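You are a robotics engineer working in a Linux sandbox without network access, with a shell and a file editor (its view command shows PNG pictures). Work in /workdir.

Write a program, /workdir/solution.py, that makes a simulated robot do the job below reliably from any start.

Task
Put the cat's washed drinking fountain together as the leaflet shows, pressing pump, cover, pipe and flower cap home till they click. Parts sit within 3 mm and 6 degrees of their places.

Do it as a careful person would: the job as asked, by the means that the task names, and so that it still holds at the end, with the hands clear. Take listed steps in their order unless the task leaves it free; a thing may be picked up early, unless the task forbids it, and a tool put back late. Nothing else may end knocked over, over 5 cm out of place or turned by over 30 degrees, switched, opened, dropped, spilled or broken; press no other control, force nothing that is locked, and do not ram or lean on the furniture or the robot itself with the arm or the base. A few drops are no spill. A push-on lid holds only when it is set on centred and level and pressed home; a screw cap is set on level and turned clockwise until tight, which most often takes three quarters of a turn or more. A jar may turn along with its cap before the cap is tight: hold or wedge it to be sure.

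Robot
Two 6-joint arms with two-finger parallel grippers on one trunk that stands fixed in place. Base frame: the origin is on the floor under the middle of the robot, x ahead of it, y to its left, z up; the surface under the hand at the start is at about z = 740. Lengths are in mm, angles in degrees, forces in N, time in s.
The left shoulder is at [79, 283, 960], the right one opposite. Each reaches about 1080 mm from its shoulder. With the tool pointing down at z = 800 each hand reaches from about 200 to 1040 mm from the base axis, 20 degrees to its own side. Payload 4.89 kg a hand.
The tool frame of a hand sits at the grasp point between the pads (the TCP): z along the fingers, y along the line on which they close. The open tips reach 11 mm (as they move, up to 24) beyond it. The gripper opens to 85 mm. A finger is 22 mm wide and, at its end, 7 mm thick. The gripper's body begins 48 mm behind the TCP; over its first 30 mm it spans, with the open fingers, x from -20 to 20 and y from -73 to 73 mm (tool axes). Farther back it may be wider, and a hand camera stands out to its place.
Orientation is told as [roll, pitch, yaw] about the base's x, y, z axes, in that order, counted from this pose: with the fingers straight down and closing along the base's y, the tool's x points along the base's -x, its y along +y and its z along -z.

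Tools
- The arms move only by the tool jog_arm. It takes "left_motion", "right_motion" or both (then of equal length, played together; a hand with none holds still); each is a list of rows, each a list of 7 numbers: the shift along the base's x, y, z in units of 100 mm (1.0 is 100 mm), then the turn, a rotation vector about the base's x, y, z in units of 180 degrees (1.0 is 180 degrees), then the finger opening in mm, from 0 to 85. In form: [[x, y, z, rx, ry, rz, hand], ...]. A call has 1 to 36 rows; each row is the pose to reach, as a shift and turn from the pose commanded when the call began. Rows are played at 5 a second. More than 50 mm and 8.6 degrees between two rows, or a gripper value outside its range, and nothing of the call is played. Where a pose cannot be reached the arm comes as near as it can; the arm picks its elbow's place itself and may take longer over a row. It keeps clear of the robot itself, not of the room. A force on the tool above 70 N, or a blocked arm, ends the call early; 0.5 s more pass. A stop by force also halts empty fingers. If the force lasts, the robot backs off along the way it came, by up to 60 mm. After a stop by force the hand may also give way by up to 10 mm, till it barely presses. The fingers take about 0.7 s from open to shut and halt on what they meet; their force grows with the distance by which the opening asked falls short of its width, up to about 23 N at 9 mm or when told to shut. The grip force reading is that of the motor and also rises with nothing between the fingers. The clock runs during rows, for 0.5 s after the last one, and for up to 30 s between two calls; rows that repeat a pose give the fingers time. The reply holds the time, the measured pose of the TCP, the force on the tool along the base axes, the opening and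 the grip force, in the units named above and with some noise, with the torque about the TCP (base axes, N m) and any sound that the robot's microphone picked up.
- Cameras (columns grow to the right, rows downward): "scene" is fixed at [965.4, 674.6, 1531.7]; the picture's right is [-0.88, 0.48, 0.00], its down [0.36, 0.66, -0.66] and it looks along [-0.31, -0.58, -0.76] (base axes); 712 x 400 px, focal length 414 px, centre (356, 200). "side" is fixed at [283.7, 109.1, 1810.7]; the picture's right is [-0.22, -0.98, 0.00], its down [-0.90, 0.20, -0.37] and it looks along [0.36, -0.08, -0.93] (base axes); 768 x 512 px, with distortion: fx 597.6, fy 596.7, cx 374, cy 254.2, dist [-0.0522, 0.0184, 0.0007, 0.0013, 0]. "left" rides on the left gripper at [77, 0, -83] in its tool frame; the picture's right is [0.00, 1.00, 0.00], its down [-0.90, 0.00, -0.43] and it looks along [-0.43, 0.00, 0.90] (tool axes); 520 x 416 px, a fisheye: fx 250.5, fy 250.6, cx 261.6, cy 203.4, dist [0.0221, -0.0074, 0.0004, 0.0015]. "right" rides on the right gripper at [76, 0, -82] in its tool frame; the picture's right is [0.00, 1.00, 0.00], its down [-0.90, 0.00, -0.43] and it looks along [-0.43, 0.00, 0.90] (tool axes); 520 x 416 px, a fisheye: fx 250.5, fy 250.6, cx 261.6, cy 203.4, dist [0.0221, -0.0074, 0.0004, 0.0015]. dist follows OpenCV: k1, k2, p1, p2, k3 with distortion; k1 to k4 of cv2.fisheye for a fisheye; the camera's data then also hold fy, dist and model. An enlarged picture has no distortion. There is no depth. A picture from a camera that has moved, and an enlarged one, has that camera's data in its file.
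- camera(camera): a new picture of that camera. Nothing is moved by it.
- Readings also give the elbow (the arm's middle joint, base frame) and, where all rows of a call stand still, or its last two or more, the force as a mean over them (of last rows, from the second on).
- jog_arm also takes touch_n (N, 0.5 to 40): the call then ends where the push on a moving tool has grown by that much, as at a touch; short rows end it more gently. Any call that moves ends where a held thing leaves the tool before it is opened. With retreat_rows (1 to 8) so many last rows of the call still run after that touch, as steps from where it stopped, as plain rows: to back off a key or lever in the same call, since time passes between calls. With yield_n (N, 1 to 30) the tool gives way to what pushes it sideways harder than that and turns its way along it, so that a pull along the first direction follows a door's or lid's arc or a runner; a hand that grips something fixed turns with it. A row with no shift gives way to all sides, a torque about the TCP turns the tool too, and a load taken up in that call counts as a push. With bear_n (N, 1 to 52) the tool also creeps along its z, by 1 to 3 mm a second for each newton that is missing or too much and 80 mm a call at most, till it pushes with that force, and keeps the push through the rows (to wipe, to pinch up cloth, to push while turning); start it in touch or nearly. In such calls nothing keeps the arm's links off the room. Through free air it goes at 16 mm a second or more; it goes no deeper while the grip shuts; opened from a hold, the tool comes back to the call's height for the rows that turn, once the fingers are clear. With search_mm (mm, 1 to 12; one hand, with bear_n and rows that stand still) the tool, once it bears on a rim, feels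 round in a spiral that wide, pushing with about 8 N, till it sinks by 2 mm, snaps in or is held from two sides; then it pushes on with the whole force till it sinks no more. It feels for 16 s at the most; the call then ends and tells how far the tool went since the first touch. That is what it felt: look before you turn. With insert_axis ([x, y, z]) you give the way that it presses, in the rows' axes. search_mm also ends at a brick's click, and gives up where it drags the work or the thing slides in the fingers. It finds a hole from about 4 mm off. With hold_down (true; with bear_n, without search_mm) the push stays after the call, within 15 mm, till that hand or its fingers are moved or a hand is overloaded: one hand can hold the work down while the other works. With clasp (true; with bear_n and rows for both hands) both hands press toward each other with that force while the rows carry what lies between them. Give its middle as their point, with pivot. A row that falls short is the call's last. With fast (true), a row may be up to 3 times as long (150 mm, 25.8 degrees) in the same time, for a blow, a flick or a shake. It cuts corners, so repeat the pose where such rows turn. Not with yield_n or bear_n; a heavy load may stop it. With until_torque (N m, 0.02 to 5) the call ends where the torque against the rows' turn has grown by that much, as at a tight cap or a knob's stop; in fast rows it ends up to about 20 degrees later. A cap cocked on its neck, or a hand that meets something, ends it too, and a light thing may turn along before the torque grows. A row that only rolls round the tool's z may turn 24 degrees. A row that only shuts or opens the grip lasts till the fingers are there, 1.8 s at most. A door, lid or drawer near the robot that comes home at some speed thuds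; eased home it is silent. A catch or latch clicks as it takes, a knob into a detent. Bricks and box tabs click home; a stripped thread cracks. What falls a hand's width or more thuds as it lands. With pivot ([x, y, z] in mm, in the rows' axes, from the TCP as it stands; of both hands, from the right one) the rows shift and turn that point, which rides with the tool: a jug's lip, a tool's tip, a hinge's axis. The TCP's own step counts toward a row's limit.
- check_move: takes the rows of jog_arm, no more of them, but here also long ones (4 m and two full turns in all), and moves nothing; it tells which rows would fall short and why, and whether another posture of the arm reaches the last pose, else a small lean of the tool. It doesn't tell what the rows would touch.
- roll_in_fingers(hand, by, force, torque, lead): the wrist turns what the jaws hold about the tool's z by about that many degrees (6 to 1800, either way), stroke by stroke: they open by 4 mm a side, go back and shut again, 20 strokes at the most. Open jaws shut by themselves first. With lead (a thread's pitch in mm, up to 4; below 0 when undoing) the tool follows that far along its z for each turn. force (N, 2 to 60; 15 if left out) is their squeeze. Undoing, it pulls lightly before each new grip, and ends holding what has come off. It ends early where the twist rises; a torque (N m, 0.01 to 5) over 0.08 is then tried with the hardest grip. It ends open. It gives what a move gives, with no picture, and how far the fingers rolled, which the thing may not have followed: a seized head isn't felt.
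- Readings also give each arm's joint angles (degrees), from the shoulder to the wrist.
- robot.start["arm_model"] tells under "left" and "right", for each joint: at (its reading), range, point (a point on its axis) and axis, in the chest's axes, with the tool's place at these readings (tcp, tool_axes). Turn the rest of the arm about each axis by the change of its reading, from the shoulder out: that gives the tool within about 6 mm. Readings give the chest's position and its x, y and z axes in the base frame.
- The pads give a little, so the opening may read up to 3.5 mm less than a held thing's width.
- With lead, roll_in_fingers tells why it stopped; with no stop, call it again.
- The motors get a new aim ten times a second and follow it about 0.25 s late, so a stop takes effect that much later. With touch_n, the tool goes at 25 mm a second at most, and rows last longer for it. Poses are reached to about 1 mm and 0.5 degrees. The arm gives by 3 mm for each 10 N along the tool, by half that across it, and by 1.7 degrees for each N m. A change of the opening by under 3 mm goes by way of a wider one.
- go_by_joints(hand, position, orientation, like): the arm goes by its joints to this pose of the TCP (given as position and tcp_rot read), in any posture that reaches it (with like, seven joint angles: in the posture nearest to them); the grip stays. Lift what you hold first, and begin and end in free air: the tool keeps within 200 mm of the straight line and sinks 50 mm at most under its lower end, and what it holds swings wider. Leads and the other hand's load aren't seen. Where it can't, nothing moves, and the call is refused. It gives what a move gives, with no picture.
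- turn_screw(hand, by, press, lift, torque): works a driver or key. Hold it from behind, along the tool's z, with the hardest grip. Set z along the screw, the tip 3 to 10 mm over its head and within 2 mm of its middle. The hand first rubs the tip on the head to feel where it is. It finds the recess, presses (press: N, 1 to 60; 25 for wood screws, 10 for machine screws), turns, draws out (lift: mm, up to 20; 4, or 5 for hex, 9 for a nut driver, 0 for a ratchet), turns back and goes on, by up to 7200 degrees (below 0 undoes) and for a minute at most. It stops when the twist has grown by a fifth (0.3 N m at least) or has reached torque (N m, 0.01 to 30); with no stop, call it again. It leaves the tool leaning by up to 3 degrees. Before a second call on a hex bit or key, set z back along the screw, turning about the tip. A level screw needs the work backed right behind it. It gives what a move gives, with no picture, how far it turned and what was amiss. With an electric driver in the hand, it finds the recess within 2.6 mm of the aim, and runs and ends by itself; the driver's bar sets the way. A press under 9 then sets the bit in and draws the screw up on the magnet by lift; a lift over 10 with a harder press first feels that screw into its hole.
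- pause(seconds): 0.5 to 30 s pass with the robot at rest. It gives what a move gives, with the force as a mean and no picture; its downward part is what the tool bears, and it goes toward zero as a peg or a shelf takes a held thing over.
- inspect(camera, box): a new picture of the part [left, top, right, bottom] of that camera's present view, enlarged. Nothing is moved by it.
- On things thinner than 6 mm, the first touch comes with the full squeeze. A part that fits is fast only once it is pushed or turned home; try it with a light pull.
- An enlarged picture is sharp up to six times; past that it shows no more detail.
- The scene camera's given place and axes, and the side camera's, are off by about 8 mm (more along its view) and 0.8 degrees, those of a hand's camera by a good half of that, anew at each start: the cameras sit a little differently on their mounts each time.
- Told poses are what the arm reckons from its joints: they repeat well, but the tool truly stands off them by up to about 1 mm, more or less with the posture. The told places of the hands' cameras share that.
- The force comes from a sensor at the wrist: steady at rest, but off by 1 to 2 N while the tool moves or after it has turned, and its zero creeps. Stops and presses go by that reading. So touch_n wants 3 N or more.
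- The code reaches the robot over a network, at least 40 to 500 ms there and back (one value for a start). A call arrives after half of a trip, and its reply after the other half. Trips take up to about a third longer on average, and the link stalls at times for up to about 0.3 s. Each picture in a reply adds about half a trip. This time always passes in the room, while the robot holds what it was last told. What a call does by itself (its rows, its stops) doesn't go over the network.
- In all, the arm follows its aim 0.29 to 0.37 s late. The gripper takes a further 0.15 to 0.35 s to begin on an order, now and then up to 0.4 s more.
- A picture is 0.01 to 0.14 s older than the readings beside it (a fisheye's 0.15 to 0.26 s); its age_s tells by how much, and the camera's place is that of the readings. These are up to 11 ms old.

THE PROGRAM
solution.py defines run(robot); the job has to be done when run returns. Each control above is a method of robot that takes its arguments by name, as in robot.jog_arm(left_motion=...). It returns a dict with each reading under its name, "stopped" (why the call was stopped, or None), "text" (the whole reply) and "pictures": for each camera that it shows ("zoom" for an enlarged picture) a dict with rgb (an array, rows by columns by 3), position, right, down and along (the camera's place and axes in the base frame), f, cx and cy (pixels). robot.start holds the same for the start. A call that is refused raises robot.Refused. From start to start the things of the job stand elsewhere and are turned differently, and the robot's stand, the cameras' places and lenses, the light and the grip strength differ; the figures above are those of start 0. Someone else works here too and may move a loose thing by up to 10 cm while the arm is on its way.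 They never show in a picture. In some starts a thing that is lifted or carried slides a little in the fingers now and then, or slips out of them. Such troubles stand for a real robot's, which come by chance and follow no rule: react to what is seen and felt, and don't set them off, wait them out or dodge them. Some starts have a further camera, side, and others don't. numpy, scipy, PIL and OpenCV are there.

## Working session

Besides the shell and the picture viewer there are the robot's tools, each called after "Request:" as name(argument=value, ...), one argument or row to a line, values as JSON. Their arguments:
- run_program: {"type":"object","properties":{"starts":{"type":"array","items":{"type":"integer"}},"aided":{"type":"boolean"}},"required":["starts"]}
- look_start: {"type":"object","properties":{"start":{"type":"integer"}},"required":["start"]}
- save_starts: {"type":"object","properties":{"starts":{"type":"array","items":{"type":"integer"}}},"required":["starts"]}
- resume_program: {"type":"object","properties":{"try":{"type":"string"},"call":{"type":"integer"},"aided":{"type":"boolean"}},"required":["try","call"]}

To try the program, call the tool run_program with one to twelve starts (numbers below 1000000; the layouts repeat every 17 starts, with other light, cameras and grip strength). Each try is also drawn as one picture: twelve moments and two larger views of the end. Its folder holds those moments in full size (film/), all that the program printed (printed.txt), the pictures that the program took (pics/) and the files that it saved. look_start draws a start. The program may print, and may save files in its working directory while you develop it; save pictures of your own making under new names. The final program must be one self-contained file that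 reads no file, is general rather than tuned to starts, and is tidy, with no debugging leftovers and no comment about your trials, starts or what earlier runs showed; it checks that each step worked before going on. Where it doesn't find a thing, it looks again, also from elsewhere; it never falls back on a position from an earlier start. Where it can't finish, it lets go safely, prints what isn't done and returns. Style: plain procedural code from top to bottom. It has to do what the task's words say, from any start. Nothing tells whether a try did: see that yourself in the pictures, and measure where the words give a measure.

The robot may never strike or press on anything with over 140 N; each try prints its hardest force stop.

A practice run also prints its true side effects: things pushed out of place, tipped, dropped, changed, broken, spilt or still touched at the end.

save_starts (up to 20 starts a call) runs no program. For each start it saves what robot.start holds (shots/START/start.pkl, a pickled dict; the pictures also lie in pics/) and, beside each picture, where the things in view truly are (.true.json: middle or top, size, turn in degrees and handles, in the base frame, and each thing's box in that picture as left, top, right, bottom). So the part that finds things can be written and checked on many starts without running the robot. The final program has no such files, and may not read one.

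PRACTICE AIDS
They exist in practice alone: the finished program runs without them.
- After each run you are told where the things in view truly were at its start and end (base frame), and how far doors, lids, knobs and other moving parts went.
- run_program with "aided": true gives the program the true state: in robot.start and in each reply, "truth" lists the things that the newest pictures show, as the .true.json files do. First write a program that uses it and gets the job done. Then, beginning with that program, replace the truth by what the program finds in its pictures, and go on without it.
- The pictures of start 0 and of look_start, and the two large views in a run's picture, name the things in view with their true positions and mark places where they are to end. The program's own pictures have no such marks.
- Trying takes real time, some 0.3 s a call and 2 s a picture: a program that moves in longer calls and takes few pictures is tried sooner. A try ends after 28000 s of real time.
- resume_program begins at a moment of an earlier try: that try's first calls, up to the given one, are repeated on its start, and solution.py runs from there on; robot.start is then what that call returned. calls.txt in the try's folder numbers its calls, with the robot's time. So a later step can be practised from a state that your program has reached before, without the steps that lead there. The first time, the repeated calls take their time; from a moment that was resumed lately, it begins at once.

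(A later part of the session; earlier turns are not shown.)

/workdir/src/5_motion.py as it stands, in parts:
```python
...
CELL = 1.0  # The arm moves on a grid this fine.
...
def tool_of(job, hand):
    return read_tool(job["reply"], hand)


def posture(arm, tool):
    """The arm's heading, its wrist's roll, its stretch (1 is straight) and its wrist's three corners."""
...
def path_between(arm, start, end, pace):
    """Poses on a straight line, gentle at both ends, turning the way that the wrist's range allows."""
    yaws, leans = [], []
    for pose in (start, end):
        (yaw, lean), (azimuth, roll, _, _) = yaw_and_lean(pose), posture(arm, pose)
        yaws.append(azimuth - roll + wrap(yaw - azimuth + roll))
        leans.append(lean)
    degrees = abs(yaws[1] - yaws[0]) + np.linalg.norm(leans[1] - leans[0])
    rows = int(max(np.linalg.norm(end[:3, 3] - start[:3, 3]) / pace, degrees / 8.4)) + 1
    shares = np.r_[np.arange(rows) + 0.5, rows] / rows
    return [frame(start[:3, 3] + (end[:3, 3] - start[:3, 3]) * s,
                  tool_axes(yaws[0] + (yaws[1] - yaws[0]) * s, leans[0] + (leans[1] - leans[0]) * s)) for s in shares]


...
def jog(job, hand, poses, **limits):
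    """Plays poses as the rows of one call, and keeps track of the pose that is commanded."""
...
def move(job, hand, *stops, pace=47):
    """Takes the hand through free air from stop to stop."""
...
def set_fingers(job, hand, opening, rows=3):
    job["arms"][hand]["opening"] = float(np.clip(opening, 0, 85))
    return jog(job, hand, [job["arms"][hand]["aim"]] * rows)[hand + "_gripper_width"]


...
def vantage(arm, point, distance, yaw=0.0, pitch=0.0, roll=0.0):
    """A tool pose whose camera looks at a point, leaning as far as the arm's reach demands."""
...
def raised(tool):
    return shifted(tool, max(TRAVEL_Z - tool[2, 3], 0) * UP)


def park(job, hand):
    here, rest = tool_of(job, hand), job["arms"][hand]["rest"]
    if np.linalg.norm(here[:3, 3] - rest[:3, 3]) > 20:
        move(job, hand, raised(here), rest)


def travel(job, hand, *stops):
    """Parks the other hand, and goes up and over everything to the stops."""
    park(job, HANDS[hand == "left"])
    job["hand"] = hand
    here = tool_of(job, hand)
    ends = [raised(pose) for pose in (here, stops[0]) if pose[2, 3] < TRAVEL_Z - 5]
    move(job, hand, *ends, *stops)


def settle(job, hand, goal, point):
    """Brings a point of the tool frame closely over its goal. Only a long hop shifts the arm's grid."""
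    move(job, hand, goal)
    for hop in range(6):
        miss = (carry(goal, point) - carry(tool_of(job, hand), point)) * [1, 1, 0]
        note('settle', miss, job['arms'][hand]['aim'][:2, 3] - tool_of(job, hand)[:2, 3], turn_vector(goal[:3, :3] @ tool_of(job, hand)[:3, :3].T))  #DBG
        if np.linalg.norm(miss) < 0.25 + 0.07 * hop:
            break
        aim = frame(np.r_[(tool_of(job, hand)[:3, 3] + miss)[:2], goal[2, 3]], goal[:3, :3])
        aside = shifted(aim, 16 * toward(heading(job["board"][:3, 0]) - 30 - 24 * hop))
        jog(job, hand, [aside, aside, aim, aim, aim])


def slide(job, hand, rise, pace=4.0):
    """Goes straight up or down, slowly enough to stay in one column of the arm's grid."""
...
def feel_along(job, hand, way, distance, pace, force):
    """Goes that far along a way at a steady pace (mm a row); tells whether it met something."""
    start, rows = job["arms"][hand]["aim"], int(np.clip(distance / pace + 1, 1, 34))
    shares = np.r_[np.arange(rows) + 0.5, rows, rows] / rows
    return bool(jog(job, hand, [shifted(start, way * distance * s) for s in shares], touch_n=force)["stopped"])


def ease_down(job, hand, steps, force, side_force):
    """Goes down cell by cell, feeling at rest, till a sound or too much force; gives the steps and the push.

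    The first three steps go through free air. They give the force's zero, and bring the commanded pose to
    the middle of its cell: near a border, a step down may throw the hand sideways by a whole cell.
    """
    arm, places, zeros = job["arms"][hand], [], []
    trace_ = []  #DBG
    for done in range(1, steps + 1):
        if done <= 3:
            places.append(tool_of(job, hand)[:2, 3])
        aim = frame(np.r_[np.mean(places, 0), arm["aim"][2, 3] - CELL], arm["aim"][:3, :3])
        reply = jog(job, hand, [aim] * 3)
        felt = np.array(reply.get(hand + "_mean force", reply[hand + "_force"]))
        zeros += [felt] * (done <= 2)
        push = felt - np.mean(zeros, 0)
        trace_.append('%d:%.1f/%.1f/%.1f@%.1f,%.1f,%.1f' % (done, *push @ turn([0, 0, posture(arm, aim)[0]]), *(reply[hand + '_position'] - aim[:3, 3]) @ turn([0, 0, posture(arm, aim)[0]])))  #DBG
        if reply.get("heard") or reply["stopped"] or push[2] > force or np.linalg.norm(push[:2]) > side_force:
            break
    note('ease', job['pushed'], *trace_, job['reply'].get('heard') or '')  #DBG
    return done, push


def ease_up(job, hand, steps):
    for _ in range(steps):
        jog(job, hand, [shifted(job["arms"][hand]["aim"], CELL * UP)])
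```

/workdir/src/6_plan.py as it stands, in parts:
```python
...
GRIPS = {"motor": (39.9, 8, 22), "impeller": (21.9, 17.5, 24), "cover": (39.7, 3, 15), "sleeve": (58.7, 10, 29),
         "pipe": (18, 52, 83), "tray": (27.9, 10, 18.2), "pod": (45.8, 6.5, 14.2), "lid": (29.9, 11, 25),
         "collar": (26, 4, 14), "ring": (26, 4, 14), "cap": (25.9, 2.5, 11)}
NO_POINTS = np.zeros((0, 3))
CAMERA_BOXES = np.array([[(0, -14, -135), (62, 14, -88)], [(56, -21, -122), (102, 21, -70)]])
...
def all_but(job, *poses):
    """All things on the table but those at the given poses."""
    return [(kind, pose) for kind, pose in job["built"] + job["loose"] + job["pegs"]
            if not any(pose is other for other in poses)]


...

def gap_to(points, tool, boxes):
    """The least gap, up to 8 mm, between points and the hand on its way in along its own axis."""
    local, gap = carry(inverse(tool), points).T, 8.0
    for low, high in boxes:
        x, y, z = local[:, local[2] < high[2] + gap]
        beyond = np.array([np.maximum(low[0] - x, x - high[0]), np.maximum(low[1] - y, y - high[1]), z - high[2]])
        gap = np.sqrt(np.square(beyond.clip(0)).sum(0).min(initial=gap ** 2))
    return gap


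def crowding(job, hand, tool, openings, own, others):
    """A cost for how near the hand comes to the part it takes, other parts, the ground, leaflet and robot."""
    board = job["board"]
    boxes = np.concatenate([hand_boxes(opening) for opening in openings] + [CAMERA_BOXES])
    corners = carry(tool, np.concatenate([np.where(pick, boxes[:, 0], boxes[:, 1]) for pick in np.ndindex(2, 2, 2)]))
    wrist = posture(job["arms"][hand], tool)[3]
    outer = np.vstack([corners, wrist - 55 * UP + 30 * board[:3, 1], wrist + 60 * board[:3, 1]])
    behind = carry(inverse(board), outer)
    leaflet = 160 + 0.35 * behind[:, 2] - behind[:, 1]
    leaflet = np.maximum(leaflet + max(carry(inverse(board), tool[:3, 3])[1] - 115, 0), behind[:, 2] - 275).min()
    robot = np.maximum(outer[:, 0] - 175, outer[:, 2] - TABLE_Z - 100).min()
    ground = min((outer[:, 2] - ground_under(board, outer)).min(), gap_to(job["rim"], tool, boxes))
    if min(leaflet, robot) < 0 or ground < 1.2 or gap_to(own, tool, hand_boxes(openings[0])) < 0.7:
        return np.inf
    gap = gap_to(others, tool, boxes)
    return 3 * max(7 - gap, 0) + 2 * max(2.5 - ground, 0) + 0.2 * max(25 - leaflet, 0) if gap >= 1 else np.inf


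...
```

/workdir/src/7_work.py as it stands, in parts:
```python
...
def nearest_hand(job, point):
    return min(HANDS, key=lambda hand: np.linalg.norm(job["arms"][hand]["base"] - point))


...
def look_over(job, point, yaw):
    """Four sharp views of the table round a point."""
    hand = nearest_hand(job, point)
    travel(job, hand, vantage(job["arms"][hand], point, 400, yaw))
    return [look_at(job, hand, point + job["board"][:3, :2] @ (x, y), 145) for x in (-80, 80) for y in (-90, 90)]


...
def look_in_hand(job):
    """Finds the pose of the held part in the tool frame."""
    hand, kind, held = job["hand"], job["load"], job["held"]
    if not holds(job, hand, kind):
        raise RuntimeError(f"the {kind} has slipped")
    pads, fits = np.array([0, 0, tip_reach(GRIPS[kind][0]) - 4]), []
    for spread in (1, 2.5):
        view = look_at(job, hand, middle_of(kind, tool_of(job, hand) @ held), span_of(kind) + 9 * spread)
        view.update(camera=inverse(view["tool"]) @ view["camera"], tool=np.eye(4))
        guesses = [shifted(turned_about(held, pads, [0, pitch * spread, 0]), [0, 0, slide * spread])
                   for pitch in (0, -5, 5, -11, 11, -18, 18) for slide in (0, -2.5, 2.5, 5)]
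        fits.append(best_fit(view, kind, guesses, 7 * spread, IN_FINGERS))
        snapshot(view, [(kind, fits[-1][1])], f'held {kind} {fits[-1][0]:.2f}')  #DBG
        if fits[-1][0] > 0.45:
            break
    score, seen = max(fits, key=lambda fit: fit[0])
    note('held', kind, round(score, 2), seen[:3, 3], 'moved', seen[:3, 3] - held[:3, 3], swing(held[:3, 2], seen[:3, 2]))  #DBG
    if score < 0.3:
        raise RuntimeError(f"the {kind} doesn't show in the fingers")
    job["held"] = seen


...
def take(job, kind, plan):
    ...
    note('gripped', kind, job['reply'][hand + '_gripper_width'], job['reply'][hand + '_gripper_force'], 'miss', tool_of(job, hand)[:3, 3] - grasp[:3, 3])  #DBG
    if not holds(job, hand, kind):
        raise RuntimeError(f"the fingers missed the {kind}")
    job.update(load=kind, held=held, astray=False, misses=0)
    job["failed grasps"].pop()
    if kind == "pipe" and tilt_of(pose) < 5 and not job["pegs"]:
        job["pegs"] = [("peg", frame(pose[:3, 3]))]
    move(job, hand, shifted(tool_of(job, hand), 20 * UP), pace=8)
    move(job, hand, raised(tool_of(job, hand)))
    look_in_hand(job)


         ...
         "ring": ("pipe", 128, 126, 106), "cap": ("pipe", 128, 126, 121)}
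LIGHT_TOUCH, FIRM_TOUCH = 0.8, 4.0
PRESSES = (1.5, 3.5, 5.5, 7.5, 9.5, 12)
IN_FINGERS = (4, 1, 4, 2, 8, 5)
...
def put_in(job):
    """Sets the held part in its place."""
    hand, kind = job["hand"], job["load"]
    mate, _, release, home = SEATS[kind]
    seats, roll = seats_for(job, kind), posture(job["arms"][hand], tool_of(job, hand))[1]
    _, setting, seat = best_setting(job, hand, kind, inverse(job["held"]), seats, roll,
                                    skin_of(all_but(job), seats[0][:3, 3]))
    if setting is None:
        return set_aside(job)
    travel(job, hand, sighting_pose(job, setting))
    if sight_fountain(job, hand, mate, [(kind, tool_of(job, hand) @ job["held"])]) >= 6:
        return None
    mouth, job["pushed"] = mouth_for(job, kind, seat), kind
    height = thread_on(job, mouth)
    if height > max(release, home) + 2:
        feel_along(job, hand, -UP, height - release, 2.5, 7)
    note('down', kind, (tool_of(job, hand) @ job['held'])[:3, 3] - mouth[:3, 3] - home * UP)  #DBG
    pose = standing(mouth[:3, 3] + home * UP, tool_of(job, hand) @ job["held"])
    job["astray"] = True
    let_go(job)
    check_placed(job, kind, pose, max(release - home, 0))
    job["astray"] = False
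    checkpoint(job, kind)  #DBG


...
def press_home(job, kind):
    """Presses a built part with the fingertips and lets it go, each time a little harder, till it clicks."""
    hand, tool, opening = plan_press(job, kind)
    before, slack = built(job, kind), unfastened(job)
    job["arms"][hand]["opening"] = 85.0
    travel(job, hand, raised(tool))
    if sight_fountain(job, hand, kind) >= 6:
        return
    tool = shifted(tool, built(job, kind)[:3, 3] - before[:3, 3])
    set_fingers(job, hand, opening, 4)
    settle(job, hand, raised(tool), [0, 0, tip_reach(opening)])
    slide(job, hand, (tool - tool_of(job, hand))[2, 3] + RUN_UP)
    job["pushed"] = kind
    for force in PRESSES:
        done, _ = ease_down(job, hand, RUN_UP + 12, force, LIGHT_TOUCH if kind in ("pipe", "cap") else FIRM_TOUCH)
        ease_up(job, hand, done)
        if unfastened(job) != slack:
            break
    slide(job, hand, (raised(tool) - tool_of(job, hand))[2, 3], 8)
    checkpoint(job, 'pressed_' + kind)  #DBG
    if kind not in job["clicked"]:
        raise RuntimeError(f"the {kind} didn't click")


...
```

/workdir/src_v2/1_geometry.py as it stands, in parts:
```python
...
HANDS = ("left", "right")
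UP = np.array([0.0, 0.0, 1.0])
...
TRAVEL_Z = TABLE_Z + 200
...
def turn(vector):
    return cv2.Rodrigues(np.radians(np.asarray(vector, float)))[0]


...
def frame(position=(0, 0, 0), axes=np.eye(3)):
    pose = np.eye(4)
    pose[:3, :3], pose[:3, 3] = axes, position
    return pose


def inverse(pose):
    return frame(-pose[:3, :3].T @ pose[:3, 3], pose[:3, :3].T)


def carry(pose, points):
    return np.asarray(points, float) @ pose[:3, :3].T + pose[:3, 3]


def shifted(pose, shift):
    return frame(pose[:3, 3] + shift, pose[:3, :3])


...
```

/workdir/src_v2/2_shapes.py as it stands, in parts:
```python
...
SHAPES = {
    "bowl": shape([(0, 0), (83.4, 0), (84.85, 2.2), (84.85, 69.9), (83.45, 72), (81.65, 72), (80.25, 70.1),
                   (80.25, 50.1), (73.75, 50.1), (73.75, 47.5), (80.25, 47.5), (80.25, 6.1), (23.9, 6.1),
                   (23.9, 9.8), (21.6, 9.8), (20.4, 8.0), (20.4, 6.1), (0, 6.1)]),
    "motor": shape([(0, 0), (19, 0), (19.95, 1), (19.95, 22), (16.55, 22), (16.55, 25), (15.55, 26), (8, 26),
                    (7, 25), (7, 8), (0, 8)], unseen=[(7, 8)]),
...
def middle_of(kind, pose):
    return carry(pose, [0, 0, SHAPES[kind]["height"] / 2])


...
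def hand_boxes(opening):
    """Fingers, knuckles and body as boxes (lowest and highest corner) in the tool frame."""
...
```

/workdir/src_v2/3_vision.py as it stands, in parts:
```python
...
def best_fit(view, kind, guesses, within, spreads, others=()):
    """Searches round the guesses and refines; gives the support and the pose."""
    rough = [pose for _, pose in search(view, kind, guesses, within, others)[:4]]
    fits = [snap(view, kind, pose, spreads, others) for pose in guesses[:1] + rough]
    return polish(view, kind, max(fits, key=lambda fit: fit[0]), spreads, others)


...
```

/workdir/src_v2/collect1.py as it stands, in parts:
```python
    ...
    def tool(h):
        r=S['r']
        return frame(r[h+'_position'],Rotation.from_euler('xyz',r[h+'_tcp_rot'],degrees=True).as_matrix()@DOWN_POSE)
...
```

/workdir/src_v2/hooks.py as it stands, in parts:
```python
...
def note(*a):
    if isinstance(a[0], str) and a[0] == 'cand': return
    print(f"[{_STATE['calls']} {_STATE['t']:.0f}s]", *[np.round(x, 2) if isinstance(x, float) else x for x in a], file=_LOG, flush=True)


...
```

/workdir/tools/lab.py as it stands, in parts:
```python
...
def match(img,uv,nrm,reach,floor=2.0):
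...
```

```bash
cd /workdir/runs; for s in 3 4 6 7 8 9 10 14; do echo "== $s"; grep "lined up tray\|down tray\|lined up lid\|down lid\|mate pipe\|heard': 'pop\|placed lid\|placed collar\|placed ring\|placed cap" 041_start$s/log.txt | cut -c1-130 ; done | head -150
```

```text
== 3
[210 405s] mate pipe 0.62 [ 0.16 -0.07  0.18] [-0.05  0.11  0.  ]
[253 478s] mate pipe 0.62 [-0.18  0.3   0.11] [ 0.05  0.02 -0.  ]
[259 488s] lined up tray [-0.11  0.34  5.51] 0.1
[270 512s] down tray [0.19 0.24 1.61]
[381 726s] mate pipe 0.6 [-0.11  0.05  0.1 ] [-0.01 -0.03  0.  ]
[387 737s] lined up lid [-0.17 -0.06  6.02] 0.1
[398 761s] down lid [0.03 0.24 2.12]
[402 767s] placed lid 0.88 [0.13 0.4  0.75] 0.0 -0.0
[415 792s] mate pipe 0.56 [-0.16 -0.47 -0.11] [-0.08 -0.18  0.  ]
[432 821s] placed collar 0.7 [-0.56  0.33 -0.04] 0.2 -1.7
[445 845s] mate pipe 0.52 [-0.02  0.01 -0.06] [-0.01 -0.14  0.  ]
[463 875s] placed ring 0.76 [-0.33 -0.07 -0.7 ] 0.1 -0.0
[476 898s] mate pipe 0.48 [-0.02 -0.04 -0.01] [-0.09 -0.3   0.  ]
[494 929s] placed cap 0.87 [ 0.41 -0.19 -0.13] 0.2 0
== 4
[242 396s] mate pipe 0.61 [ 0.09 -0.1   0.36] [-0.09  0.19  0.  ]
[315 490s] mate pipe 0.61 [-0.16  0.05  0.11] [-0.08 -0.08  0.  ]
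[321 498s] lined up tray [-0.07 -0.09  5.82] 0.1
[332 519s] down tray [ 0.13 -0.49  1.82]
[458 728s] mate pipe 0.55 [0.06 0.33 0.13] [-0.08 -0.08  0.  ]
[464 737s] lined up lid [-0.06  0.03  6.63] 0.1
[479 756s] lined up lid [0.15 0.29 1.41] 0.2
[492 772s] lined up lid [-0.36 -0.22  5.7 ] 0.2
[505 788s] mate pipe 0.51 [-0.19 -0.24  0.08] [-0.05 -0.05  0.  ]
[512 798s] lined up lid [-0.36  0.19  6.11] 0.4
[523 818s] down lid [ 0.34 -0.41  1.41]
[527 824s] placed lid 0.78 [ 0.05 -0.35  0.45] 0.1 -0.2
[541 849s] mate pipe 0.41 [ 0.23 -0.72 -0.17] [-0.   -0.19  0.  ]
[559 874s] placed collar 0.61 [-0.2   0.28 -0.93] 0.2 -0.7
[573 899s] mate pipe 0.49 [-0.04  0.44 -0.01] [-0.08 -0.17  0.  ]
[607 943s] placed ring 0.65 [ 0.5   0.4  -0.81] 0.2 -0.0
[620 963s] mate pipe 0.46 [ 0.17 -0.08 -0.01] [-0.09  0.16  0.  ]
[668 1024s] placed cap 0.8 [ 0.4  -0.12 -0.38] 0.1 0
== 6
[211 349s] mate pipe 0.63 [ 0.78 -0.38  0.16] [ 0.11  0.36 -0.  ]
[244 396s] mate pipe 0.63 [-0.9   0.84 -0.03] [-0.01 -0.04  0.  ]
[248 401s] lined up tray [-0.08 -0.15  6.28] 0.1
[259 423s] down tray [-0.28  0.05  1.18]
[460 758s] mate pipe 0.44 [ 0.25 -0.2   0.03] [-0.1   0.07  0.  ]
[464 763s] lined up lid [ 0.1  -0.01  6.66] 0.1
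[475 783s]    jog {'touch_n': 7} F [-0.1, 0.0, -1.8] w 30.1 z 854.9 {'heard': 'pop'}
[475 783s] down lid [0.3  0.19 0.86]
[479 789s] placed lid 0.84 [ 0.68 -0.39  0.55] 0.1 -0.2
[607 1026s] mate pipe 0.63 [-0.25  0.18  0.06] [-0.03 -0.02  0.  ]
[612 1032s] lined up tray [-0.2   0.07  5.37] 0.4
[623 1053s] down tray [-0.2   0.27  1.77]
[756 1257s] mate pipe 0.35 [ 0.08 -0.41  0.02] [-0.2  -0.03  0.  ]
[760 1262s] lined up lid [ 0.06 -0.05  6.52] 0.1
[771 1282s] down lid [ 0.76 -0.05  1.22]
[775 1288s] placed lid 0.83 [ 0.29 -0.15  0.57] 0.1 -0.1
[788 1308s] mate pipe 0.47 [-1.2  -0.   -0.11] [-0.02 -0.19  0.  ]
[804 1330s] placed collar 0.66 [-0.47  0.08 -0.4 ] 0.1 -0.2
[817 1351s] mate pipe 0.43 [ 0.5  -0.19 -0.15] [ 0.34 -0.09  0.  ]
[834 1374s] placed ring 0.74 [ 0.46  0.31 -0.82] 0.2 12.2
[836 1376s] placed ring 0.8 [ 0.52 -0.17 -0.93] 0.2 12.2
[838 1381s] placed ring 0.76 [ 0.26 -0.08  0.11] 0.3 12.3
[854 1404s] mate pipe 0.49 [-0.33  0.04 -0.06] [ 0.1  -0.15  0.  ]
[870 1426s] placed ring 0.69 [ 0.56  0.88 -0.98] 0.3 -0.9
[884 1450s] mate pipe 0.44 [ 0.16 -0.02 -0.  ] [-0.02 -0.07  0.  ]
[901 1474s] placed cap 0.85 [ 0.15  0.33 -0.08] 0.3 0
== 7
[246 445s] mate pipe 0.67 [0.48 0.13 0.16] [-0.07  0.25  0.  ]
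[287 504s] mate pipe 0.6 [-0.68 -0.01 -0.  ] [-0.14  0.    0.  ]
[292 511s] lined up tray [-0.43  0.05  6.33] 0.3
[303 533s] down tray [0.06 0.1  1.53]
[411 711s] mate pipe 0.56 [ 0.41 -0.02  0.03] [-0.17 -0.07  0.  ]
[418 723s] lined up lid [ 0.22 -0.21  6.55] 0.3
[429 744s] down lid [ 0.12 -0.21  0.95]
[433 750s] placed lid 0.77 [ 0.37 -0.2   0.68] 0.0 -0.1
[474 813s] mate pipe 0.42 [-0.36  0.25 -0.13] [-0.11 -0.05  0.  ]
[495 842s] placed collar 0.66 [-0.29 -0.16 -0.75] 0.2 -0.3
[509 868s] mate pipe 0.5 [ 0.01 -0.04 -0.05] [-0.06 -0.05  0.  ]
[527 895s] placed ring 0.69 [-0.03 -0.58 -0.56] 0.3 -0.4
[540 915s] mate pipe 0.44 [ 0.17 -0.03  0.  ] [-0.05 -0.03  0.  ]
[556 938s] placed cap 0.86 [ 0.67 -0.41 -0.42] 0.2 0
== 8
[209 345s] mate pipe 0.63 [0.54 0.1  0.18] [-0.08  0.26  0.  ]
[277 457s] mate pipe 0.62 [-0.66 -0.05 -0.04] [-0.09  0.01  0.  ]
[282 464s] lined up tray [0.05 0.29 5.9 ] 0.1
[299 484s] lined up tray [0.03 0.03 6.29] 0.2
[310 504s] down tray [ 0.76 -0.52  0.99]
== 9
[212 397s] mate pipe 0.62 [ 0.31 -0.39  0.12] [ 0.04 -0.07  0.  ]
[251 457s] mate pipe 0.6 [-0.56  0.78 -0.06] [-0.08 -0.04  0.  ]
[257 467s] lined up tray [ 0.08 -0.24  6.39] 0.3
[268 490s] down tray [ 0.68 -0.54  1.29]
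[394 723s] mate pipe 0.47 [ 0.28 -0.22  0.14] [-0.11  0.02  0.  ]
[398 729s] lined up lid [ 0.34 -0.02  2.04] 0.2
[409 751s] down lid [ 0.64 -0.12  1.44]
[413 757s] placed lid 0.79 [ 0.71 -0.31  0.33] 0.1 0.0
[426 782s] mate pipe 0.4 [-1.04  0.16 -0.13] [-0.29  0.07  0.  ]
[443 809s] placed collar 0.56 [-0.51  0.03 -0.08] 0.4 1.1
[456 833s] mate pipe 0.47 [-0.12 -0.03 -0.08] [-0.11 -0.08  0.  ]
[473 860s] placed ring 0.7 [-0.45  0.01 -0.68] 0.5 -0.2
[486 882s] mate pipe 0.49 [ 0.14 -0.04 -0.01] [-0.08 -0.03  0.  ]
[502 907s] placed cap 0.87 [ 0.08 -0.33 -0.4 ] 0.3 0
== 10
[219 341s] mate pipe 0.62 [0.27 0.09 0.17] [ 0.    0.18 -0.  ]
[260 394s] mate pipe 0.6 [-0.29  0.24  0.3 ] [-0.01 -0.04  0.  ]
[264 399s] lined up tray [ 0.44 -0.05  6.8 ] 0.0
[275 419s] down tray [0.64 0.15 1.1 ]
[390 589s] mate pipe 0.6 [ 0.18  0.06 -0.04] [-0.09  0.02  0.  ]
[395 596s] lined up lid [-0.08  0.12  6.67] 0.1
[406 614s] down lid [0.42 0.22 0.97]
[410 620s] placed lid 0.7 [-0.06  0.22  0.19] 0.1 0.1
[423 640s] mate pipe 0.56 [-0.77 -0.52 -0.09] [-0.03 -0.12  0.  ]
[439 660s] placed collar 0.62 [ 0.45 -0.29 -0.51] 0.3 4.0
[452 680s] mate pipe 0.53 [ 0.1   0.49 -0.07] [-0.16  0.11  0.  ]
[470 704s] placed ring 0.66 [ 0.49  0.12 -0.49] 0.2 0.9
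[483 723s] mate pipe 0.49 [-0.03 -0.25  0.  ] [-0.12  0.02  0.  ]
[503 750s] placed cap 0.86 [ 0.41 -0.69 -0.64] 0.1 0
== 14
[210 338s] mate pipe 0.65 [0.01 0.14 0.16] [-0.13  0.16  0.  ]
[255 398s] mate pipe 0.59 [-0.14 -0.05  0.08] [ 0.   -0.07  0.  ]
[262 408s] lined up tray [-0.2  -0.15  5.82] 0.1
[273 428s] down tray [ 0.2  -0.25  1.12]
[385 602s] mate pipe 0.6 [ 0.3   0.77 -0.1 ] [-0.05 -0.13  0.  ]
[391 610s] lined up lid [0.08 0.01 6.49] 0.1
[402 629s] down lid [ 0.58 -0.19  0.59]
[406 635s] placed lid 0.79 [ 0.05 -0.07  0.28] 0.1 0.2
[450 699s] mate pipe 0.45 [-0.78 -0.66 -0.12] [-0.08 -0.26  0.  ]
[467 721s] placed collar 0.69 [-0.52  0.04 -0.34] 0.1 0.4
[480 740s] mate pipe 0.4 [ 0.27  0.03 -0.03] [ 0.04 -0.16  0.  ]
[496 761s] placed ring 0.69 [ 0.04 -0.41 -0.37] 0.3 -2.0
[509 781s] mate pipe 0.43 [-0.15 -0.13  0.  ] [ 0.04 -0.09  0.  ]
[526 803s] placed cap 0.84 [ 0.17 -0.08 -0.3 ] 0.1 0
```

```bash
cd /workdir/runs; awk -F'[][ ]' '$2>=455 && $2<=482' 041_start6/log.txt | grep -v truth | cut -c1-420;  echo; awk -F'[][ ]' '$2>=455 && $2<=530' 041_start4/log.txt | grep "ease\|lined\|nudge" | cut -c1-420
```

```text
[457 754s] held lid 0.7 [ 1.03 -1.09 35.49] moved [ 0.95 -1.29  0.55] [ 0.14  0.   -0.  ]
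[459 758s] sight bowl 0.45 [-0.03 -0.22 -0.53] [ 683.82 -126.3   752.42]
[460 758s] mate pipe 0.44 [ 0.25 -0.2   0.03] [-0.1   0.07  0.  ]
[462 762s] settle [0.07 0.08 0.  ] [0.01 0.08] [ 0.01 -0.09  0.13]
[464 763s] held lid 0.7 [ 0.95 -1.08 35.63] moved [-0.08  0.01  0.14] [-0.03  0.06 -0.  ]
[464 763s] lined up lid [ 0.1  -0.01  6.66] 0.1
[474 777s] ease lid 1:0.0/0.0/0.0@0.0,0.1,-0.3 2:0.0/0.1/-0.1@0.0,-0.2,-0.1 3:-0.1/0.1/-0.1@-0.0,-0.0,0.2 4:0.0/-0.0/0.1@0.1,0.2,0.2 5:0.2/0.0/0.1@0.2,0.1,0.4 6:0.2/0.1/0.2@0.3,0.3,0.2 7:0.3/0.0/0.3@0.4,0.1,-0.2 8:0.4/0.1/0.2@0.4,0.4,0.2 9:0.4/0.2/0.1@0.4,0.2,-0.3 
[475 783s]    jog {'touch_n': 7} F [-0.1, 0.0, -1.8] w 30.1 z 854.9 {'heard': 'pop'}
[475 783s] down lid [0.3  0.19 0.86]
[479 789s] placed lid 0.84 [ 0.68 -0.39  0.55] 0.1 -0.2
[479 789s] checkpoint lid
[479 789s] plan lid left 3.2 lean 0 pitch 0 43.9
[481 791s] loose lid 0.85 [ 685.02 -126.47  819.17] 0.0

[464 737s] lined up lid [-0.06  0.03  6.63] 0.1
[470 746s] ease lid 1:0.0/0.0/0.0@-0.0,-0.1,0.0 2:-0.2/0.2/-0.1@0.2,0.1,0.0 3:0.5/0.3/0.1@-0.0,0.1,-0.1 4:0.7/0.4/0.4@0.2,-0.0,-0.1 5:0.8/0.3/0.8@0.2,-0.0,0.1 
[473 748s] nudge [0.77 0.46 0.  ]
[479 756s] lined up lid [0.15 0.29 1.41] 0.2
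[484 763s] ease lid 1:0.0/0.0/0.0@0.3,-0.1,-0.1 2:0.0/-0.2/0.1@-0.1,0.1,0.0 3:-0.1/0.3/-0.3@0.1,0.0,-0.1 4:0.6/0.5/-0.3@0.0,0.3,-0.2 
[486 765s] nudge [ 0.51  0.61 -0.  ]
[492 772s] lined up lid [-0.36 -0.22  5.7 ] 0.2
[498 781s] ease lid 1:0.0/0.0/0.0@0.1,-0.1,-0.1 2:-0.0/0.3/-0.0@-0.0,0.1,0.1 3:-0.0/0.4/0.0@0.2,-0.1,0.1 4:-0.0/0.4/0.3@0.1,0.2,-0.1 5:0.4/0.7/0.1@0.1,-0.2,-0.3 
[501 784s] nudge [0.24 0.78 0.  ]
[512 798s] lined up lid [-0.36  0.19  6.11] 0.4
[522 813s] ease lid 1:0.0/0.0/0.0@0.1,-0.0,0.4 2:0.0/-0.1/-0.2@0.0,-0.0,0.1 3:0.0/0.3/-0.1@-0.2,0.0,0.1 4:-0.4/0.2/0.4@0.1,-0.0,0.1 5:-0.2/-0.0/0.3@0.2,-0.2,-0.5 6:-0.3/0.4/0.3@0.2,0.1,0.0 7:-0.2/0.2/0.4@0.2,-0.2,-0.4 8:-0.4/0.0/0.1@0.2,-0.0,0.2 9:-0.8/0.4/0.5@0.0,-0.1,-0.3 
```

```bash
cd /workdir/runs; python - <<'E'
import glob,re,numpy as np
for f in sorted(glob.glob('0*/log.txt')):
    L=open(f).read().splitlines()
    first={};out=[]
    for l in L:
        m=re.match(r'\[(\d+) (\d+)s\] found (\w+) [\d.]+ \[([^\]]*)\]',l)
        if m:
            p=np.array(m[4].split(),float);k=m[3]
            if k in first and int(m[1])>first[k][0][0]:
                d=min(np.linalg.norm((p-q)[:2]) for _,q in first[k])
                if d>12: out.append(f"{m[1]}:{k} {d:.0f}")
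            first.setdefault(k,[]).append((int(m[1]),p))
        m=re.match(r'\[(\d+) (\d+)s\] sight (\w+) [\d.]+ \[([^\]]*)\]',l)
        if m and np.linalg.norm(np.array(m[4].split(),float))>3: out.append(f"{m[1]}:SIGHT {m[4]}")
        m=re.match(r"\[(\d+) (\d+)s\] SETBACK the (\w+) isn't where",l)
        if m: out.append(f"{m[1]}:!{m[3]}")
    if out: print(f,out[:14])
E
```

```text
029_start1/log.txt ['419:pod 233']
029_start16/log.txt ['117:!cover', '136:cover 55', '375:SIGHT 0.49 0.42 3.1 ']
029_start7/log.txt ['40:!motor', '59:motor 88', '59:impeller 187']
041_start14/log.txt ['437:collar 202']
041_start6/log.txt ['631:!pod', '650:lid 28', '650:pod 154', '650:pod 58', '650:pod 146']
041_start8/log.txt ['244:!tray', '263:tray 91']
```

```bash
cd /workdir; cp -r src src_v3
python - <<'E'
import re
p='src/5_motion.py'; s=open(p).read()
old=s[s.index('def travel(job, hand, *stops):'):s.index('def settle(')]
new='''def carrying_height(job, tool):
    """The tool pose lifted just so far that the hand and its load clear everything round them."""
    hand, kind = job["hand"], job["load"]
    fingers = [np.linspace(low, high, 6) for low, high in np.vstack([hand_boxes(GRIPS[kind][0]), CAMERA_BOXES])]
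    points = carry(tool, np.vstack(fingers + [carry(job["held"], SHAPES[kind]["skin"])]))
    rise = job["board"][2, 3] + 45 - points[:, 2].min()
    for name, pose in all_but(job):
        skin, middle = carry(pose, SHAPES[name]["skin"]), middle_of(name, pose)
        near = np.linalg.norm((points - middle)[:, :2], axis=1) < np.linalg.norm((skin - middle)[:, :2], axis=1).max() + 45
        rise = max(rise, skin[:, 2].max() + 14 - points[near, 2].min(initial=np.inf))
    while tool[2, 3] + rise < TRAVEL_Z and crowding(job, hand, shifted(tool, rise * UP), (85,), NO_POINTS, NO_POINTS) > 3:
        rise += 10
    return shifted(tool, rise * UP)


def low_road(job, start, end):
    """Stops between two places along which a load stays low, so that it can't fall far."""
    poses = [start] + path_between(job["arms"][job["hand"]], start, end, 25)
    heights = [carrying_height(job, pose)[2, 3] for pose in poses]
    heights[0], heights[-1] = max(heights[0], start[2, 3]), max(heights[-1], end[2, 3])
    marks = np.linspace(0, len(poses) - 1, len(poses) // 5 + 2).round().astype(int)
    ends = np.r_[0, marks, marks[-1]]
    return [frame(np.r_[poses[mark][:2, 3], max(heights[before:after + 1])], poses[mark][:3, :3])
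            for before, mark, after in zip(ends, marks, ends[2:])]


def travel(job, hand, goal):
    """Parks the other hand, and goes up and over everything to the goal."""
    park(job, HANDS[hand == "left"])
    job["hand"], here = hand, tool_of(job, hand)
    if job["load"]:
        move(job, hand, *low_road(job, here, goal), goal)
    else:
        move(job, hand, *[raised(pose) for pose in (here, goal) if pose[2, 3] < TRAVEL_Z - 5], goal)


'''
s=s.replace(old,new); open(p,'w').write(s)
E
grep -n "travel(" src/7_work.py; cat tools/t14.py
```

```text
14:        travel(job, hand, vantage(arm, middle_of("bowl", bowl), 280, *angles))
43:            travel(job, first, vantage(job["arms"][first], bowl[:3, 3] - [40, 0, 0], 430))
56:    travel(job, hand, vantage(job["arms"][hand], point, 400, yaw))
179:    travel(job, hand, hover_over(grasp))
231:    travel(job, hand, shifted(setting, 25 * UP))
349:    travel(job, hand, sighting_pose(job, setting))
371:            travel(job, hand, vantage(job["arms"][hand], middle_of(kind, home), 270, yaw))
396:    travel(job, hand, raised(tool))
from core import *
# offline planner test on all layouts, from the truth
def truth_job(s):
    st=pickle.load(open(f'/workdir/shots/{s}/start.pkl','rb')); T=truth_of(s)
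    b=[t for t in T if t['kind']=='board'][0]; board=frame(np.r_[b['centre'][:2],752],turn([0,0,b['yaw']]))
    job={'arms':{h:new_arm(st,h) for h in HANDS},'board':board,'hand':'right','pegs':[],'misses':0,'failed grasps':[]}
    x,y,_=BOARD_SIZE/2
    job['rim']=carry(board, trace([(x, y, 0), (-x, y, 0), (-x, -y, 0), (x, -y, 0), (x, y, 0)], 4.0)[:, :3])
    bowl=[t for t in T if t['kind']=='bowl'][0]; job['built']=[('bowl',frame(np.r_[bowl['centre'][:2],752],board[:3,:3]))]
    job['loose']=[]
    for t in T:
        k=t['kind']
        if k in('board','bowl','leaflet'): continue
        c=np.array(t['centre']); bb=beyond_board(board,c); ax=int(bb.argmax()); out=board[:3,ax]*np.sign(carry(inverse(board),c)[ax])
        R=turn(t['tilt']*np.cross(UP,out))@turn([0,0,t['yaw']])
        p=c-R[:,2]*SHAPES[k]['height']/2
        if t['tilt']: p[2]=740-(SHAPES[k]['edges'][:,:3]@R[2]).min()+(0 if k!='collar' else 0)
        else: p[2]=t['foot_top_z'][0]
        if k=='collar' and t['tilt']: p[2]=c[2]-6
        job['loose'].append((k,frame(p,R)))
    return job
def simulate(job,out):
    for kind in ORDER[len(job['built'])-1:]:
      for rep in range(3):
        poses=[p for n,p in job['loose'] if n==kind]; seats=seats_for(job,kind)
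        try: plan=choose_grip(job,kind,poses,seats)
        except RuntimeError: out.append(f'{kind}:NONE'); job['loose']=[q for q in job['loose'] if q[1] is not poses[0]]; job['built'].append((kind,seats[0])); break
        job['loose']=[q for q in job['loose'] if q[1] is not plan['seen']]
        h=job['hand']=plan['hand']; held=inverse(plan['grasp'])@plan['pose']; job.update(load=kind,held=held)
        if kind=='pipe': job['pegs']=[('peg',plan['pose'])]
        c,setting,seat=best_setting(job,h,kind,inverse(held),seats,0,skin_of(all_but(job),seats[0][:3,3]))
        txt=f"{kind}:{h[0]}{plan['cost']:.0f} l{angle_between(-plan['grasp'][:3,2],UP):.0f} p{angle_between(-held[:3,2],UP):.0f}"
        if setting is None: out.append(txt+' ASIDE'); job['loose'].append((kind,clear_spots(job,kind,all_but(job))[0])); continue
        sighting_pose(job,setting)
        if not txt.endswith('l0 p0'): out.append(txt)
        seat=seat.copy(); seat[2,3]=752+SEATS[kind][3]; job['built'].append((kind,seat))
        for k in {'motor':['motor'],'cover':['cover'],'pipe':['pipe','cover'],'cap':['cap']}.get(kind,[]):
            try: hh,t,o=plan_press(job,k)
            except RuntimeError: out.append(f'PRESS {k} NONE')
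        break
if __name__=='__main__':
  for s in map(int,sys.argv[1].split(',')):
    job=truth_job(s); t0=time.time(); out=[]; simulate(job,out)
    print(s,f'{time.time()-t0:.0f}s',' | '.join(out),flush=True)
```

```bash
cd /workdir; python - <<'E'
p='src/5_motion.py'; s=open(p).read()
old=s[s.index('def carrying_height('):s.index('def travel(')]
new='''def carrying_pose(job, tool):
    """The tool just so high over its place that the hand and its load clear everything round them."""
    hand, kind = job["hand"], job["load"]
    hull = box_points(np.vstack([hand_boxes(GRIPS[kind][0]), CAMERA_BOXES]), 3)
    points = carry(tool, np.vstack([hull, carry(job["held"], SHAPES[kind]["skin"])]))
    rise = job["board"][2, 3] + 42 - points[:, 2].min()
    for name, pose in all_but(job):
        skin, middle = carry(pose, SHAPES[name]["skin"]), middle_of(name, pose)
        reach = np.linalg.norm((skin - middle)[:, :2], axis=1).max()
        near = np.linalg.norm((points - middle)[:, :2], axis=1) < reach + 30
        rise = max(rise, skin[:, 2].max() + 14 - points[near, 2].min(initial=np.inf))
    while tool[2, 3] + rise < TRAVEL_Z \\
            and crowding(job, hand, shifted(tool, rise * UP), (85,), NO_POINTS, NO_POINTS) > 3:
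        rise += 10
    return shifted(tool, rise * UP)


def low_road(job, start, end):
    """Poses between two places along which a load stays low, so that it can't fall far."""
    poses = [start] + path_between(job["arms"][job["hand"]], start, end, 30)
    heights = np.array([carrying_pose(job, pose)[2, 3] for pose in poses])
    heights[[0, -1]] = np.maximum(heights[[0, -1]], [start[2, 3], end[2, 3]])
    ramps = [heights - 30 * np.maximum(abs(np.arange(len(poses)) - i) - 1, 0) for i in range(len(poses))]
    return [shifted(pose, (ramp.max() - pose[2, 3]) * UP) for pose, ramp in zip(poses, ramps)]


'''
s=s.replace(old,new)
s=s.replace('''    shares = np.r_[np.arange(rows) + 0.5, rows] / rows
    return [frame(start''','''    shares = np.r_[np.arange(rows) + 0.5, rows] / rows if rows > 1 else [1]
    return [frame(start''')
old=s[s.index('def ease_down('):s.index('def ease_up(')]
new='''def ease_down(job, hand, steps, force, side_force):
    """Goes down cell by cell, feeling at rest, till a sound or too much force; gives the steps and the push.

    The first three steps go through free air. They give the force's zero, and bring the commanded pose to
    the middle of its cell: near a border, a step down may throw the hand sideways by a whole cell.
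    """
    arm, places, zeros = job["arms"][hand], [], []
    trace_ = []  #DBG
    for done in range(1, steps + 1):
        if done <= 3:
            places.append(tool_of(job, hand)[:2, 3])
        aim = frame(np.r_[np.mean(places, 0), arm["aim"][2, 3] - CELL], arm["aim"][:3, :3])
        felt = step_to(job, hand, aim)
        zeros += [felt] * (done <= 3)
        push = felt - np.mean(zeros[-2:], 0)
        trace_.append('%d:%.1f/%.1f/%.1f@%.1f,%.1f,%.1f' % (done, *push @ turn([0, 0, posture(arm, aim)[0]]), *(job['reply'][hand + '_position'] - aim[:3, 3]) @ turn([0, 0, posture(arm, aim)[0]])))  #DBG
        if job["reply"].get("heard") or job["reply"]["stopped"] or push[2] > force \\
                or np.linalg.norm(push[:2]) > side_force:
            break
    note('ease', job['pushed'], *trace_, job['reply'].get('heard') or '')  #DBG
    return done, push


def run_down(job, hand, distance):
    """Lowers a part that is threaded on its mate in short steps, as far as it runs freely."""
    arm, places = job["arms"][hand], [tool_of(job, hand)[:2, 3]]
    forces = [step_to(job, hand, arm["aim"])]
    trace_ = []  #DBG
    for _ in range(int(distance / (3 * CELL) + 0.3)):
        places.append(tool_of(job, hand)[:2, 3])
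        aim = frame(np.r_[np.mean(places[-4:], 0), arm["aim"][2, 3] - 3 * CELL], arm["aim"][:3, :3])
        forces.append(step_to(job, hand, aim))
        push = forces[-1] - np.median(forces[:3], 0)
        trace_.append('%.1f/%.1f/%.1f@%.1f,%.1f' % (*push @ turn([0, 0, posture(arm, aim)[0]]), *(job['reply'][hand + '_position'][:2] - places[0]) @ turn([0, 0, posture(arm, aim)[0]])[:2, :2]))  #DBG
        if job["reply"].get("heard") or job["reply"]["stopped"] or push[2] > 4 or np.linalg.norm(push[:2]) > 1.6:
            break
    note('run', job['pushed'], *trace_, job['reply'].get('heard') or '')  #DBG


'''
s=s.replace(old,new)
s=s.replace('''def ease_down(''','''def step_to(job, hand, aim):
    """Makes one short step and gives the force at rest."""
    reply = jog(job, hand, [aim] * 3)
    return np.array(reply.get(hand + "_mean force", reply[hand + "_force"]))


def ease_down(''')
open(p,'w').write(s)

p='src/6_plan.py'; s=open(p).read()
s=s.replace('''    corners = carry(tool, np.concatenate([np.where(pick, boxes[:, 0], boxes[:, 1]) for pick in np.ndindex(2, 2, 2)]))
''','''    corners = carry(tool, box_points(boxes, 2))
''')
s=s.replace('''def gap_to(''','''def box_points(boxes, count):
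    """So many points along each way through each box, corners included."""
    shares = np.array(list(np.ndindex(count, count, count)))[:, None] / (count - 1)
    return (boxes[:, 0] + shares * (boxes[:, 1] - boxes[:, 0])).reshape(-1, 3)


def gap_to(''')
open(p,'w').write(s)

p='src/7_work.py'; s=open(p).read()
s=s.replace('''    hand = nearest_hand(job, point)
    travel(job, hand, vantage(job["arms"][hand], point, 400, yaw))''','''    hand = nearest_hand(job, point)
    travel(job, hand, vantage(job["arms"][hand], point, 400, yaw))''')
s=s.replace('''        view.update(camera=inverse(view["tool"]) @ view["camera"], tool=np.eye(4))
''','''        others = [(name, inverse(view["tool"]) @ pose) for name, pose in job["built"]]
        view.update(camera=inverse(view["tool"]) @ view["camera"], tool=np.eye(4))
''')
s=s.replace("fits.append(best_fit(view, kind, guesses, 7 * spread, IN_FINGERS))","fits.append(best_fit(view, kind, guesses, 7 * spread, IN_FINGERS, others))")
s=s.replace('''    move(job, hand, raised(tool_of(job, hand)))
    look_in_hand(job)''','''    move(job, hand, carrying_pose(job, tool_of(job, hand)), pace=25)
    look_in_hand(job)''')
s=s.replace("LIGHT_TOUCH, FIRM_TOUCH = 0.8, 4.0","LIGHT_TOUCH, FIRM_TOUCH = 1.25, 4.0")
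s=s.replace('''        feel_along(job, hand, -UP, height - release, 2.5, 7)
''','''        run_down(job, hand, height - release)
''')
s=s.replace('''    slide(job, hand, (raised(tool) - tool_of(job, hand))[2, 3], 8)
''','''    slide(job, hand, (raised(tool) - tool_of(job, hand))[2, 3], 8)
    set_fingers(job, hand, 85)
''')
open(p,'w').write(s)
E
grep -n "ease\b\|ease " runs/041_start8/log.txt | grep "tray\|sleeve\|impeller" | cut -c1-600; grep "down \(sleeve\|impeller\|motor\|cover\|pipe\)" runs/041_start*/log.txt | cut -c1-100
```

```text
56:[99 177s] ease impeller 1:0.0/0.0/0.0@-0.1,-0.1,-0.2 2:-0.0/0.1/-0.1@0.0,0.0,-0.3 3:0.2/-0.1/0.2@-0.1,0.0,-0.2 4:0.4/0.7/0.3@0.0,0.0,-0.3 5:0.1/0.7/0.2@-0.1,-0.0,-0.3 6:0.2/0.9/-0.2@-0.1,-0.2,-0.3 7:-0.1/0.9/-0.1@0.1,0.1,-0.4 8:0.2/0.8/-0.0@0.0,0.0,-0.4 9:0.1/0.6/0.2@0.0,0.0,-0.5 
88:[166 282s] ease sleeve 1:0.0/0.0/0.0@-0.1,-0.1,-0.2 2:0.1/-0.2/0.0@-0.1,-0.2,-0.1 3:-0.0/-0.1/0.1@0.1,0.0,-0.0 4:0.4/-0.1/0.3@0.0,-0.1,-0.1 5:0.2/0.1/0.6@0.0,-0.1,-0.1 6:0.1/0.1/0.3@0.0,-0.1,-0.0 7:0.3/0.2/0.2@0.2,-0.0,-0.2 8:0.4/0.3/0.3@0.0,-0.1,-0.1 9:0.2/0.4/0.2@0.2,0.1,-0.1 
157:[290 475s] ease tray 1:0.0/0.0/0.0@-0.0,0.2,-0.2 2:-0.1/0.0/-0.0@0.1,0.2,0.4 3:0.5/-0.2/-0.3@-0.0,0.1,-0.1 4:0.4/-0.1/-0.4@0.1,0.0,0.5 5:0.1/-0.5/-0.4@0.2,-0.0,0.5 6:0.2/-0.6/-0.6@0.3,-0.2,-0.0 7:0.2/-0.8/-0.7@0.4,-0.1,0.5 
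162:[309 498s] ease tray 1:0.0/0.0/0.0@-0.1,0.1,-0.1 2:-0.0/-0.2/0.3@0.1,0.1,-0.4 3:0.4/-0.1/-0.0@0.1,0.1,0.2 4:0.3/-0.2/0.5@0.1,0.2,0.1 5:0.3/0.1/0.4@0.1,0.2,-0.1 6:0.1/0.1/0.2@0.1,0.1,0.5 7:-0.1/-0.0/0.1@0.1,-0.2,0.2 8:-0.4/0.1/0.0@0.0,0.1,0.1 9:-0.1/0.4/0.7@0.3,0.1,-0.2 
runs/041_start10/log.txt:[68 122s] down motor [-0.42 -0.39 -0.96]
runs/041_start10/log.txt:[109 185s] down impeller [0.58 0.21 3.11]
runs/041_start10/log.txt:[144 235s] down cover [ 0.25  0.09 -0.58]
runs/041_start10/log.txt:[177 284s] down sleeve [0.32 0.31 1.93]
runs/041_start10/log.txt:[212 333s] down pipe [ 0.16 -0.01  3.7 ]
runs/041_start14/log.txt:[65 118s] down motor [-0.17  0.01 -0.7 ]
runs/041_start14/log.txt:[99 169s] down impeller [-0.05  0.08  2.07]
runs/041_start14/log.txt:[133 221s] down cover [ 0.63 -0.33 -0.18]
runs/041_start14/log.txt:[167 275s] down sleeve [-0.05  0.77  1.61]
runs/041_start14/log.txt:[202 324s] down pipe [-0.54 -0.41  3.47]
runs/041_start3/log.txt:[68 147s] down motor [ 0.07 -0.5  -0.76]
runs/041_start3/log.txt:[100 206s] down impeller [-0.07  0.06  1.87]
runs/041_start3/log.txt:[133 266s] down cover [0.06 0.04 0.03]
runs/041_start3/log.txt:[167 331s] down sleeve [ 0.43 -0.16  2.13]
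runs/041_start3/log.txt:[203 396s] down pipe [-0.45  0.21  3.82]
runs/041_start4/log.txt:[66 125s] down motor [-0.05 -0.19 -0.44]
runs/041_start4/log.txt:[98 173s] down impeller [-0.71 -0.18  2.87]
runs/041_start4/log.txt:[130 225s] down cover [0.14 0.39 0.96]
runs/041_start4/log.txt:[197 332s] down sleeve [-0.19  0.13  1.89]
runs/041_start4/log.txt:[235 389s] down pipe [-0.06 -0.25  3.99]
runs/041_start6/log.txt:[66 128s] down motor [-0.84  0.34 -0.7 ]
runs/041_start6/log.txt:[103 186s] down impeller [-0.42  0.28  2.71]
runs/041_start6/log.txt:[136 236s] down cover [-0.49  0.24 -0.45]
runs/041_start6/log.txt:[170 291s] down sleeve [0.01 0.23 2.29]
runs/041_start6/log.txt:[204 341s] down pipe [-0.19  0.21  2.77]
runs/041_start7/log.txt:[64 127s] down motor [ 0.03 -0.21 -0.37]
runs/041_start7/log.txt:[136 268s] down impeller [0.27 0.31 2.59]
runs/041_start7/log.txt:[171 327s] down cover [ 0.02  0.03 -0.74]
runs/041_start7/log.txt:[203 380s] down sleeve [0.33 0.27 1.55]
runs/041_start7/log.txt:[239 437s] down pipe [-0.27 -0.    3.07]
runs/041_start8/log.txt:[67 130s] down motor [-0.42  0.29 -1.  ]
runs/041_start8/log.txt:[100 180s] down impeller [-0.    0.19  2.19]
runs/041_start8/log.txt:[134 231s] down cover [-0.21  0.27 -0.25]
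runs/041_start8/log.txt:[167 286s] down sleeve [0.15 0.12 1.42]
runs/041_start8/log.txt:[202 338s] down pipe [-0.02 -0.37  3.87]
runs/041_start9/log.txt:[64 141s] down motor [-0.1  -0.03 -0.68]
runs/041_start9/log.txt:[97 198s] down impeller [ 0.9  -0.09  2.15]
runs/041_start9/log.txt:[132 260s] down cover [ 0.01  0.45 -0.54]
runs/041_start9/log.txt:[169 326s] down sleeve [ 0.07 -0.25  1.72]
runs/041_start9/log.txt:[205 388s] down pipe [ 0.08 -0.01  4.86]
```

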